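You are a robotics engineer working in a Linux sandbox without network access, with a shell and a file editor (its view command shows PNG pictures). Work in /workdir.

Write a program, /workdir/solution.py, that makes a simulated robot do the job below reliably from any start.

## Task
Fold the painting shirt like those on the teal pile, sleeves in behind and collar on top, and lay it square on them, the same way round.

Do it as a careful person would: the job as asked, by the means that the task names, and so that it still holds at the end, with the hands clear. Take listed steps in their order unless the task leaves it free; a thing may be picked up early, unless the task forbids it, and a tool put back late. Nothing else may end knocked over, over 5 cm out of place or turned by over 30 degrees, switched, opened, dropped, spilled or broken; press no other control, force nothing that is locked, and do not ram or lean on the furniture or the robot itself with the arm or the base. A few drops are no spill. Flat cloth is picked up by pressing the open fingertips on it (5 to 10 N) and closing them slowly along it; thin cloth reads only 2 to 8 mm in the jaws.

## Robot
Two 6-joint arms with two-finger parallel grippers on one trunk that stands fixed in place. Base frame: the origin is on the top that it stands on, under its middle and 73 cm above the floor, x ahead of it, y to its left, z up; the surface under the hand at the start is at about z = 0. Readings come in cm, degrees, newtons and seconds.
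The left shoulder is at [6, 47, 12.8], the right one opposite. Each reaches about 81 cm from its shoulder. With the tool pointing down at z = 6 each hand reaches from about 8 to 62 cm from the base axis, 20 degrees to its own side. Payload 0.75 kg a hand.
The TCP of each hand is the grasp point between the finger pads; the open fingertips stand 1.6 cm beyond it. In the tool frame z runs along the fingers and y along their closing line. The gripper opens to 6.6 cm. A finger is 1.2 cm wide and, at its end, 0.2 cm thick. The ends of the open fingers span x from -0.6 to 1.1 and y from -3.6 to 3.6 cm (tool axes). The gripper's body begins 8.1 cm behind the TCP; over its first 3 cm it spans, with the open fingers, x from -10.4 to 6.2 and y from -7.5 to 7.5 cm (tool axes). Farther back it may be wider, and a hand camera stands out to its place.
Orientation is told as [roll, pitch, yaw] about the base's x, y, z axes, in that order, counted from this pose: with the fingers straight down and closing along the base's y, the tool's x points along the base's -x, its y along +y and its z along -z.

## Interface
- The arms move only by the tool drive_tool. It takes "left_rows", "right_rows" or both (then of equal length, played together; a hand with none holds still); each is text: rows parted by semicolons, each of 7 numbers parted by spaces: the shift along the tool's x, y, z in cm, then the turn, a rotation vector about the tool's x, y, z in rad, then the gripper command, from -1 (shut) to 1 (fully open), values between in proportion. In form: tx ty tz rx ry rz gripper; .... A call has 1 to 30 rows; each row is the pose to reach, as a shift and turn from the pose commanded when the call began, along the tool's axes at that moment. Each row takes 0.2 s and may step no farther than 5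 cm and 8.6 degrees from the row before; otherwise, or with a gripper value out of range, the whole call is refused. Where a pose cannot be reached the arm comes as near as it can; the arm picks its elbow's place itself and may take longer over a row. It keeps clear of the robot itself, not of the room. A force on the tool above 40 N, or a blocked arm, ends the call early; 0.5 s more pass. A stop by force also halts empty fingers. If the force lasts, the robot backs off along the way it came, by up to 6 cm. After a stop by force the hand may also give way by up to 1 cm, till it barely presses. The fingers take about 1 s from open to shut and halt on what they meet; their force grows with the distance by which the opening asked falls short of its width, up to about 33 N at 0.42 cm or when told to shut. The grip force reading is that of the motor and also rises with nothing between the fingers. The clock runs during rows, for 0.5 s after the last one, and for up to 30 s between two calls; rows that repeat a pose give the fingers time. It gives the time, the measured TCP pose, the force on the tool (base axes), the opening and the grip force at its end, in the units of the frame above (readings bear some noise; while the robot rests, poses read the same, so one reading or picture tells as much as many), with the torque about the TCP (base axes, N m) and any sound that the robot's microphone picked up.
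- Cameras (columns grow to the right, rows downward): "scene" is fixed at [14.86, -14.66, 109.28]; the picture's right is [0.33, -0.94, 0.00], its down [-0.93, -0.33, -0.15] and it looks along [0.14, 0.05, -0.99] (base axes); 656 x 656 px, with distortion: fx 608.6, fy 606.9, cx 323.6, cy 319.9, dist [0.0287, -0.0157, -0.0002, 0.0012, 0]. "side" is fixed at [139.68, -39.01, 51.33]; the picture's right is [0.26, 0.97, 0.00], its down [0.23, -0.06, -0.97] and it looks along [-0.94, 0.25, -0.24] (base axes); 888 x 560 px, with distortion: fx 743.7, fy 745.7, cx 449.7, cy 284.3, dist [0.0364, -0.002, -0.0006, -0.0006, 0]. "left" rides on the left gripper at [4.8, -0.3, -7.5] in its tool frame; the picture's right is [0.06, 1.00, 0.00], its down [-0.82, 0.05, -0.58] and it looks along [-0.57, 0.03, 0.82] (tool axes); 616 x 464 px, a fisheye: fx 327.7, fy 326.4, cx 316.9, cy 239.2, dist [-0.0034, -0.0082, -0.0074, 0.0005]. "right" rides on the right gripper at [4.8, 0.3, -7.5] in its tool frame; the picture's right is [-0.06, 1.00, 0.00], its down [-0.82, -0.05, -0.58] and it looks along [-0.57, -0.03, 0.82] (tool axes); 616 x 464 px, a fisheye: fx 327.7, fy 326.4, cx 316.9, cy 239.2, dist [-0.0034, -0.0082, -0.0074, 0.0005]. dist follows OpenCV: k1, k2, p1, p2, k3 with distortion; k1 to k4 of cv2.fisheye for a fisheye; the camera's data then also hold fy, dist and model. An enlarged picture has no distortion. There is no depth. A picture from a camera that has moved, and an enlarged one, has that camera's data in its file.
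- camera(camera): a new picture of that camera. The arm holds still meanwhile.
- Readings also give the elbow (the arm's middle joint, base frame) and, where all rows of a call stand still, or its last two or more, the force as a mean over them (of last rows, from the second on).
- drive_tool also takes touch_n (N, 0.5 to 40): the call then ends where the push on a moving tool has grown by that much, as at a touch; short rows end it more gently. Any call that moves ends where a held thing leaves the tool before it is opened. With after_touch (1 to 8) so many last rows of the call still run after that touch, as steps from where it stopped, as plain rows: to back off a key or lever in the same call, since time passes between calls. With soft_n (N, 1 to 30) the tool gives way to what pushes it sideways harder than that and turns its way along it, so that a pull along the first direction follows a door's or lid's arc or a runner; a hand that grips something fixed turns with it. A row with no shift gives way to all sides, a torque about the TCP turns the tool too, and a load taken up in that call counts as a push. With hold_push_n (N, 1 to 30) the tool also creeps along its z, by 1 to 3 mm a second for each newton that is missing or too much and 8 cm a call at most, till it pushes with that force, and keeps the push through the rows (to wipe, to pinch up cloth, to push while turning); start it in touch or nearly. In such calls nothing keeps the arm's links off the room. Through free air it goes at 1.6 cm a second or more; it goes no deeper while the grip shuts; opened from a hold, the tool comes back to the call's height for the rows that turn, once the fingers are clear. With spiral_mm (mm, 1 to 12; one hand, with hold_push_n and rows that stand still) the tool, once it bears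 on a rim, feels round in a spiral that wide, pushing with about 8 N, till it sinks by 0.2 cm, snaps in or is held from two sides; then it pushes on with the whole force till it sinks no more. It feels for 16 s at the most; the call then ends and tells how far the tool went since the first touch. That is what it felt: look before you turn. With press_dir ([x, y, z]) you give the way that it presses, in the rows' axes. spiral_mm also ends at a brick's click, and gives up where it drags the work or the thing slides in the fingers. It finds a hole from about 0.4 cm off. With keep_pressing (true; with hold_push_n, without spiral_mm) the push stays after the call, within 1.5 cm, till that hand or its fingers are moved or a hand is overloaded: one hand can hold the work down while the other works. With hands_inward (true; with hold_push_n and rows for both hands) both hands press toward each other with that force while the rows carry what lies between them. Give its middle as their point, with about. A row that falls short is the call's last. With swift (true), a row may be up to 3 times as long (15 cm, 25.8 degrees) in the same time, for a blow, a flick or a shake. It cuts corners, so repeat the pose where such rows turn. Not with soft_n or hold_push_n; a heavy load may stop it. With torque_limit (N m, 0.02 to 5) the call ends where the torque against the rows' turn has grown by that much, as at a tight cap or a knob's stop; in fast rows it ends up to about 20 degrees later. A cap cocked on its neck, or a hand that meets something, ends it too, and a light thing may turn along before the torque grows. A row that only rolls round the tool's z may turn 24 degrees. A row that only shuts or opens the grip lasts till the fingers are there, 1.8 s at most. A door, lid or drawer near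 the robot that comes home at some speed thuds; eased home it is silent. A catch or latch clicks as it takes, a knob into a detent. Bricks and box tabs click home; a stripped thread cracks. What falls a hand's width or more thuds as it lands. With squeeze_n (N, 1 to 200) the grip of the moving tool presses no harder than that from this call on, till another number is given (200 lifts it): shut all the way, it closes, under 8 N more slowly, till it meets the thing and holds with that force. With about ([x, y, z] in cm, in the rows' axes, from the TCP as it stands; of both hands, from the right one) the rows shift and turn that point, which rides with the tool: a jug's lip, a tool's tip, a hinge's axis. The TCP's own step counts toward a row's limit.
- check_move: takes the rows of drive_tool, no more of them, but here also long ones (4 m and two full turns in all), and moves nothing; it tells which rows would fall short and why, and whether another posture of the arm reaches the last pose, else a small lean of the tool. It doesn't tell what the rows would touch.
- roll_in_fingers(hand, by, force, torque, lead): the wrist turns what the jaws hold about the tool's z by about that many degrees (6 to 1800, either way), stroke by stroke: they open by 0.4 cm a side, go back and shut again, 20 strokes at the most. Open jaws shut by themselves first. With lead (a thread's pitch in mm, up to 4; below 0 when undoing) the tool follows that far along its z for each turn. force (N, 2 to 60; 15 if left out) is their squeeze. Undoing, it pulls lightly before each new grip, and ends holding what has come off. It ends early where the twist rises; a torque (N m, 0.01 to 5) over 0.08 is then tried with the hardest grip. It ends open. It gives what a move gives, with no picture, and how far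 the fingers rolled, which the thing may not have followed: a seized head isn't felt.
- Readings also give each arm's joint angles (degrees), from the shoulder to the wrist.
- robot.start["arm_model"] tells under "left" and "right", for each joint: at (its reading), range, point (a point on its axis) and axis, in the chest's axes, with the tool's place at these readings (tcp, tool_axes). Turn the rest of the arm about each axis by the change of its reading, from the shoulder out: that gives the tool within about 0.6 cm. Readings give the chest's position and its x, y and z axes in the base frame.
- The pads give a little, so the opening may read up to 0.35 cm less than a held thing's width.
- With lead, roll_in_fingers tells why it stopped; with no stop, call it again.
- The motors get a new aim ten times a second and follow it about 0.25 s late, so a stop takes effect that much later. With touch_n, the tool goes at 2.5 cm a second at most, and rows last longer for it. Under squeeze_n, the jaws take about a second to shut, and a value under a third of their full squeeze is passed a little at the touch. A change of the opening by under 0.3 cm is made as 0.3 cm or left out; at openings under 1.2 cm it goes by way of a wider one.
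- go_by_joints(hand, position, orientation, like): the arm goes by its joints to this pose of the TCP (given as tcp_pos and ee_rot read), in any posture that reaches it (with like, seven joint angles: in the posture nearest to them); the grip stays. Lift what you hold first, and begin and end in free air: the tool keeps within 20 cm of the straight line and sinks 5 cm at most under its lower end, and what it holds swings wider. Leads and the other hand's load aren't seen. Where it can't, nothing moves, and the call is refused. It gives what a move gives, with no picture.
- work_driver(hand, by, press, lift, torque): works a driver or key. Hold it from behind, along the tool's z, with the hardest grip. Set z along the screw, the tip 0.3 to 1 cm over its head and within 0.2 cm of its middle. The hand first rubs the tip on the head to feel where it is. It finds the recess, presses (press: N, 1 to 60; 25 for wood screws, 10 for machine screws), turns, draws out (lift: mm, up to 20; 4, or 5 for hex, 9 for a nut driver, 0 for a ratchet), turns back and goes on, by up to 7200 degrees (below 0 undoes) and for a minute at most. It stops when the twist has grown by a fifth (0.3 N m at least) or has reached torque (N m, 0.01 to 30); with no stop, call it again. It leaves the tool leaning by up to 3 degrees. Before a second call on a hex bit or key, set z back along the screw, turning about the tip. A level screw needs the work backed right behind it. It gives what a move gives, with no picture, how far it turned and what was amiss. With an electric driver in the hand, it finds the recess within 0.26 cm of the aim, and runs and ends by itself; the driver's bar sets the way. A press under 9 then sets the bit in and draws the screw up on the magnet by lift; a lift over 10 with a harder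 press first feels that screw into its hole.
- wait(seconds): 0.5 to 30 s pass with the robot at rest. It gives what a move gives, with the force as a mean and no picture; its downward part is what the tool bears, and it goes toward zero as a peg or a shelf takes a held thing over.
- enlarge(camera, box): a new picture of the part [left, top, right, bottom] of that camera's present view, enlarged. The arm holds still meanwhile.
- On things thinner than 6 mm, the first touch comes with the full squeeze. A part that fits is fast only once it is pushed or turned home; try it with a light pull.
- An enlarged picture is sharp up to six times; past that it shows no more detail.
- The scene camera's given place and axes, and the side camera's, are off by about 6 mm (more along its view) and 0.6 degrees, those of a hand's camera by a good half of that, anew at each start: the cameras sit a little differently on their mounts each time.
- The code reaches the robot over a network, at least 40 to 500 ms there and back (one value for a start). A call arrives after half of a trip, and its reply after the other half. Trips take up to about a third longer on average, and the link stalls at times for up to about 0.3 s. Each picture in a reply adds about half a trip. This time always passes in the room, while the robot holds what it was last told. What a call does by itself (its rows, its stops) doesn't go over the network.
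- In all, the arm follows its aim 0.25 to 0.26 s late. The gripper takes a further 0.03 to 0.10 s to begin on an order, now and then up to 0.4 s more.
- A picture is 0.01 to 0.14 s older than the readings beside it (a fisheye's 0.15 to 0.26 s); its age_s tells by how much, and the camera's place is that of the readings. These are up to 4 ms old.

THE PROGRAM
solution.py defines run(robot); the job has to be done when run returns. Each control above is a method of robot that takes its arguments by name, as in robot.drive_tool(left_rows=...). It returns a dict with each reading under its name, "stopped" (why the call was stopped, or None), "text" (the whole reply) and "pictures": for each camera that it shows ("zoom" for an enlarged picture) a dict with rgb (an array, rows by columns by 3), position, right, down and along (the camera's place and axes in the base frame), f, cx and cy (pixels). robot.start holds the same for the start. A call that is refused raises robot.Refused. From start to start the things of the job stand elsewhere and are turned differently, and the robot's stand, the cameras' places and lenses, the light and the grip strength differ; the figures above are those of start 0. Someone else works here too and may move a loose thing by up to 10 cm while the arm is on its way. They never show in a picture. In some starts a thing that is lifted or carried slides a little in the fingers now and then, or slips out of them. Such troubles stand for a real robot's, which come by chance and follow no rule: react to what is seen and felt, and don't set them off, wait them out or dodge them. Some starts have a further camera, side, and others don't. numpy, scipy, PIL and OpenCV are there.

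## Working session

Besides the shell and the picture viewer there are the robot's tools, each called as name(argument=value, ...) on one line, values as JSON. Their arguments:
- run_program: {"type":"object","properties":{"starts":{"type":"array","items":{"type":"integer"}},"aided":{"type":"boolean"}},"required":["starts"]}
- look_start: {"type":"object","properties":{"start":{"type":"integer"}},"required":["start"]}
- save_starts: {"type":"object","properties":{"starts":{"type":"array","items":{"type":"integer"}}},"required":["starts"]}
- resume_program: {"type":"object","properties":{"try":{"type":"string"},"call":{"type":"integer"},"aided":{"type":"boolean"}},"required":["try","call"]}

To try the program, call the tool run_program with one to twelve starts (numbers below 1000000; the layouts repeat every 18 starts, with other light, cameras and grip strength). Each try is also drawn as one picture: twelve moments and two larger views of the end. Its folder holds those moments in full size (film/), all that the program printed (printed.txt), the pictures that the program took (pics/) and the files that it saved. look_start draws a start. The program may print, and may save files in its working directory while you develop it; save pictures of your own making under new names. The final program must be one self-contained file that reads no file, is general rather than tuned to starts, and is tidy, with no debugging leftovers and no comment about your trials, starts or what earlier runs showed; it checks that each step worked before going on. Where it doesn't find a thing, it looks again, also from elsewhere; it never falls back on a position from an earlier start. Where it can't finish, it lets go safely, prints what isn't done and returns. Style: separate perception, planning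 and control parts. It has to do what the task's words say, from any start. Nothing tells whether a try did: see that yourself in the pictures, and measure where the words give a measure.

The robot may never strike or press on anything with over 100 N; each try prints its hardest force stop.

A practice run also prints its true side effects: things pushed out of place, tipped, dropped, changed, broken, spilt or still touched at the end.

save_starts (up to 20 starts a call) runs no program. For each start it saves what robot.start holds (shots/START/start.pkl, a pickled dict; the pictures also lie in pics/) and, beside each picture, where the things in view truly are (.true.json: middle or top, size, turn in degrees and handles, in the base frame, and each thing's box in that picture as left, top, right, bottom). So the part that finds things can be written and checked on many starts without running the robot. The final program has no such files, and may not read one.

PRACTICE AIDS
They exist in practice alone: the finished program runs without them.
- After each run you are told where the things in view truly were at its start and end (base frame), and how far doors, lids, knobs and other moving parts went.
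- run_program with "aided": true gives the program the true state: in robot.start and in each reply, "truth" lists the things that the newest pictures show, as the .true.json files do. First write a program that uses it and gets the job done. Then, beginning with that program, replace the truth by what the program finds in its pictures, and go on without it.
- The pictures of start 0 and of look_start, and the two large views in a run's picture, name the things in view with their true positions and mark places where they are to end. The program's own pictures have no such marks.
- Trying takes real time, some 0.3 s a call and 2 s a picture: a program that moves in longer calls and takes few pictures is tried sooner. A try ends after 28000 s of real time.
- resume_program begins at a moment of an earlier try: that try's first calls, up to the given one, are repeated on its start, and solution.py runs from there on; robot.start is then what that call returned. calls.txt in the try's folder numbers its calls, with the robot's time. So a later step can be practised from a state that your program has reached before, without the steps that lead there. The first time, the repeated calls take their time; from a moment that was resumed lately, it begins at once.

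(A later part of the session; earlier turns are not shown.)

View /workdir/dev/m1.png

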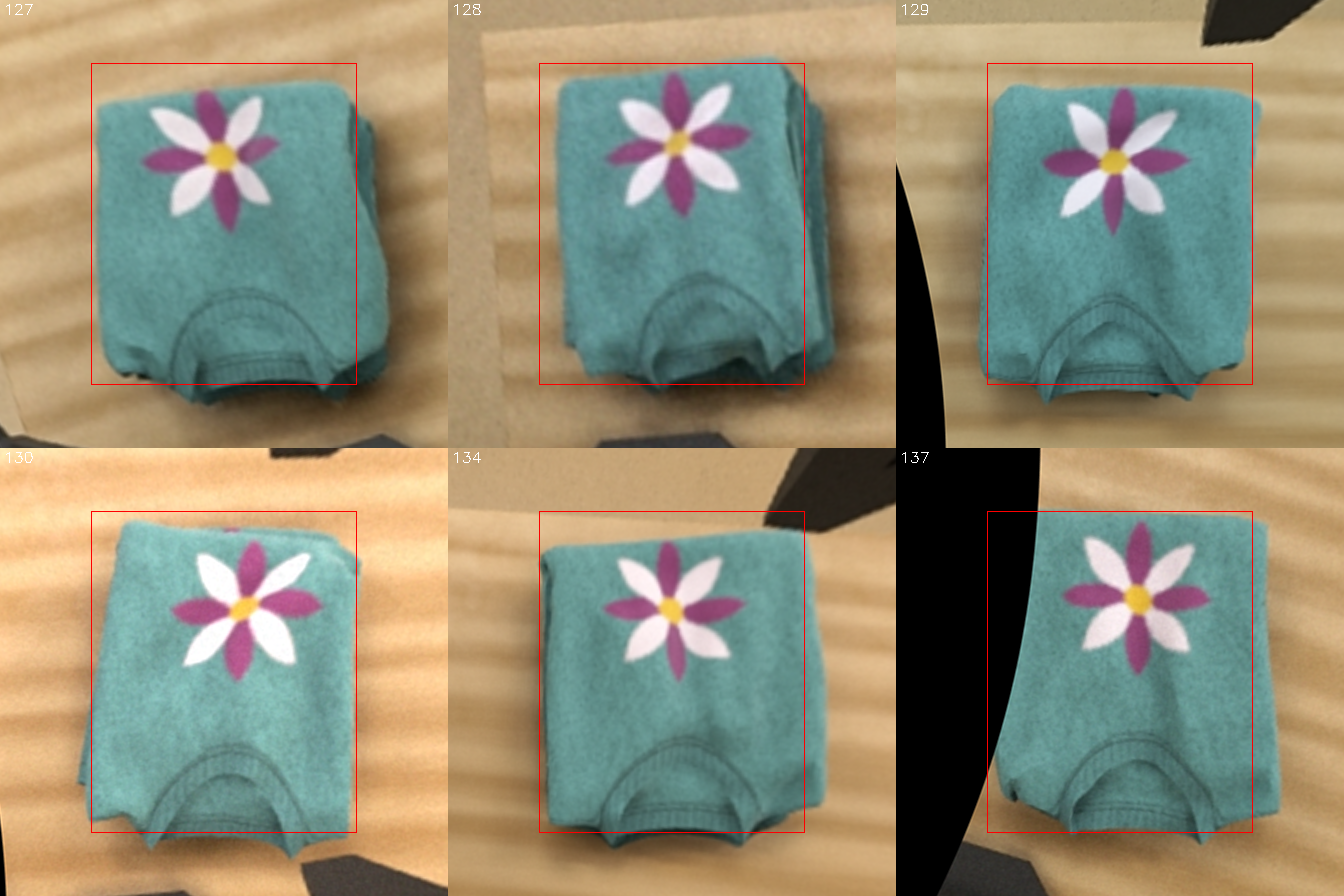

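View /workdir/runs/070_start128/film.png

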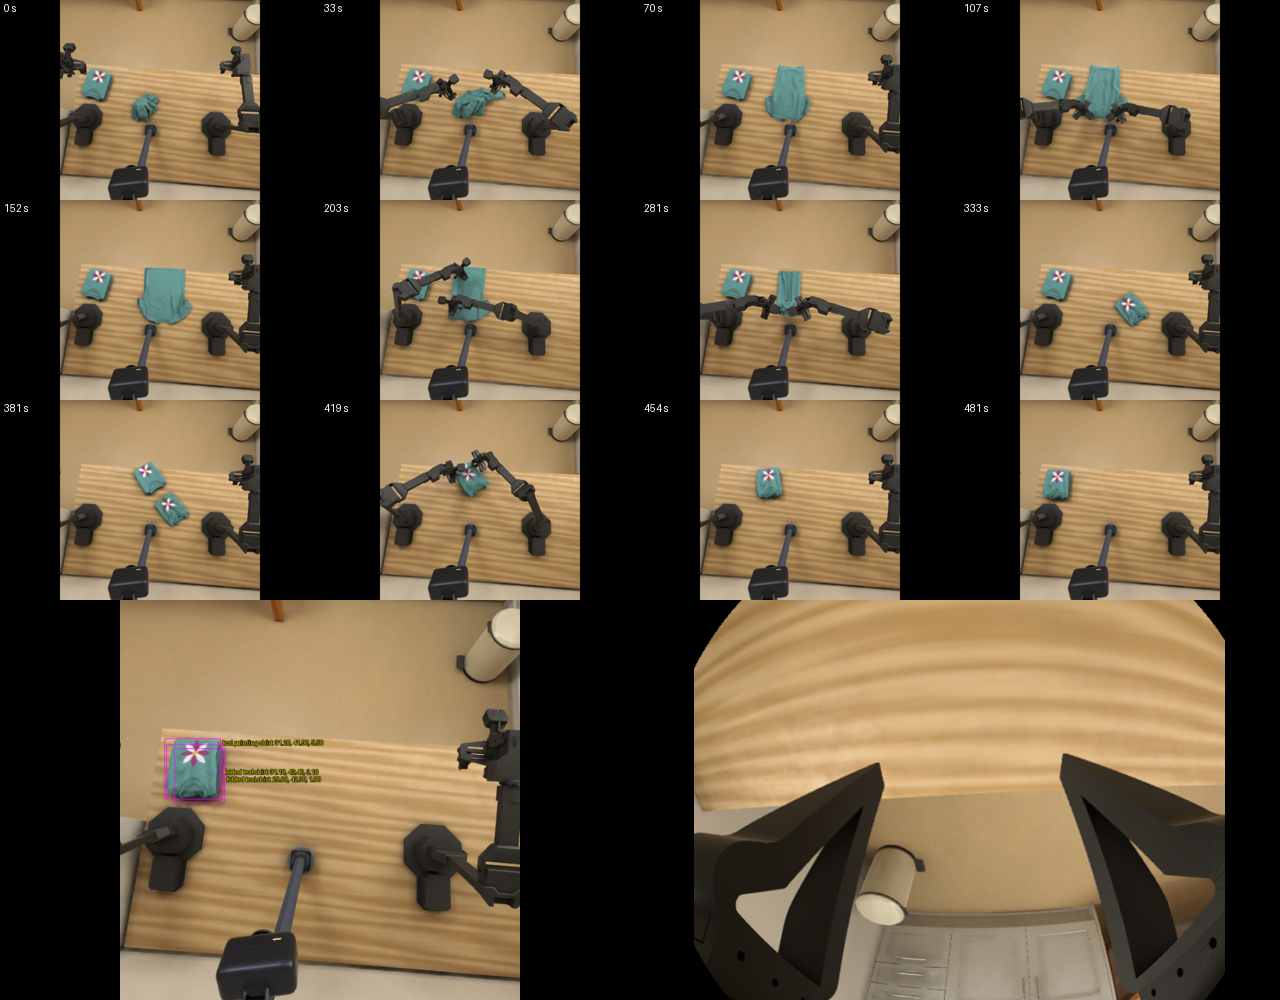

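```bash
cd /workdir && cmp solution.py runs/070_start138/solution.py && echo "same as tested"; grep -n -i -E "open\(|pickle|json|truth|imwrite|imread|debug|trial|start [0-9]|TODO" solution.py; grep -n "^import\|^from" solution.py; awk 'length>120' solution.py | wc -l
```

```text
same as tested
5:import re
6:from dataclasses import dataclass, replace
8:import cv2
9:import numpy as np
10:from scipy import ndimage, optimize
11:from scipy.spatial.transform import Rotation
0
```

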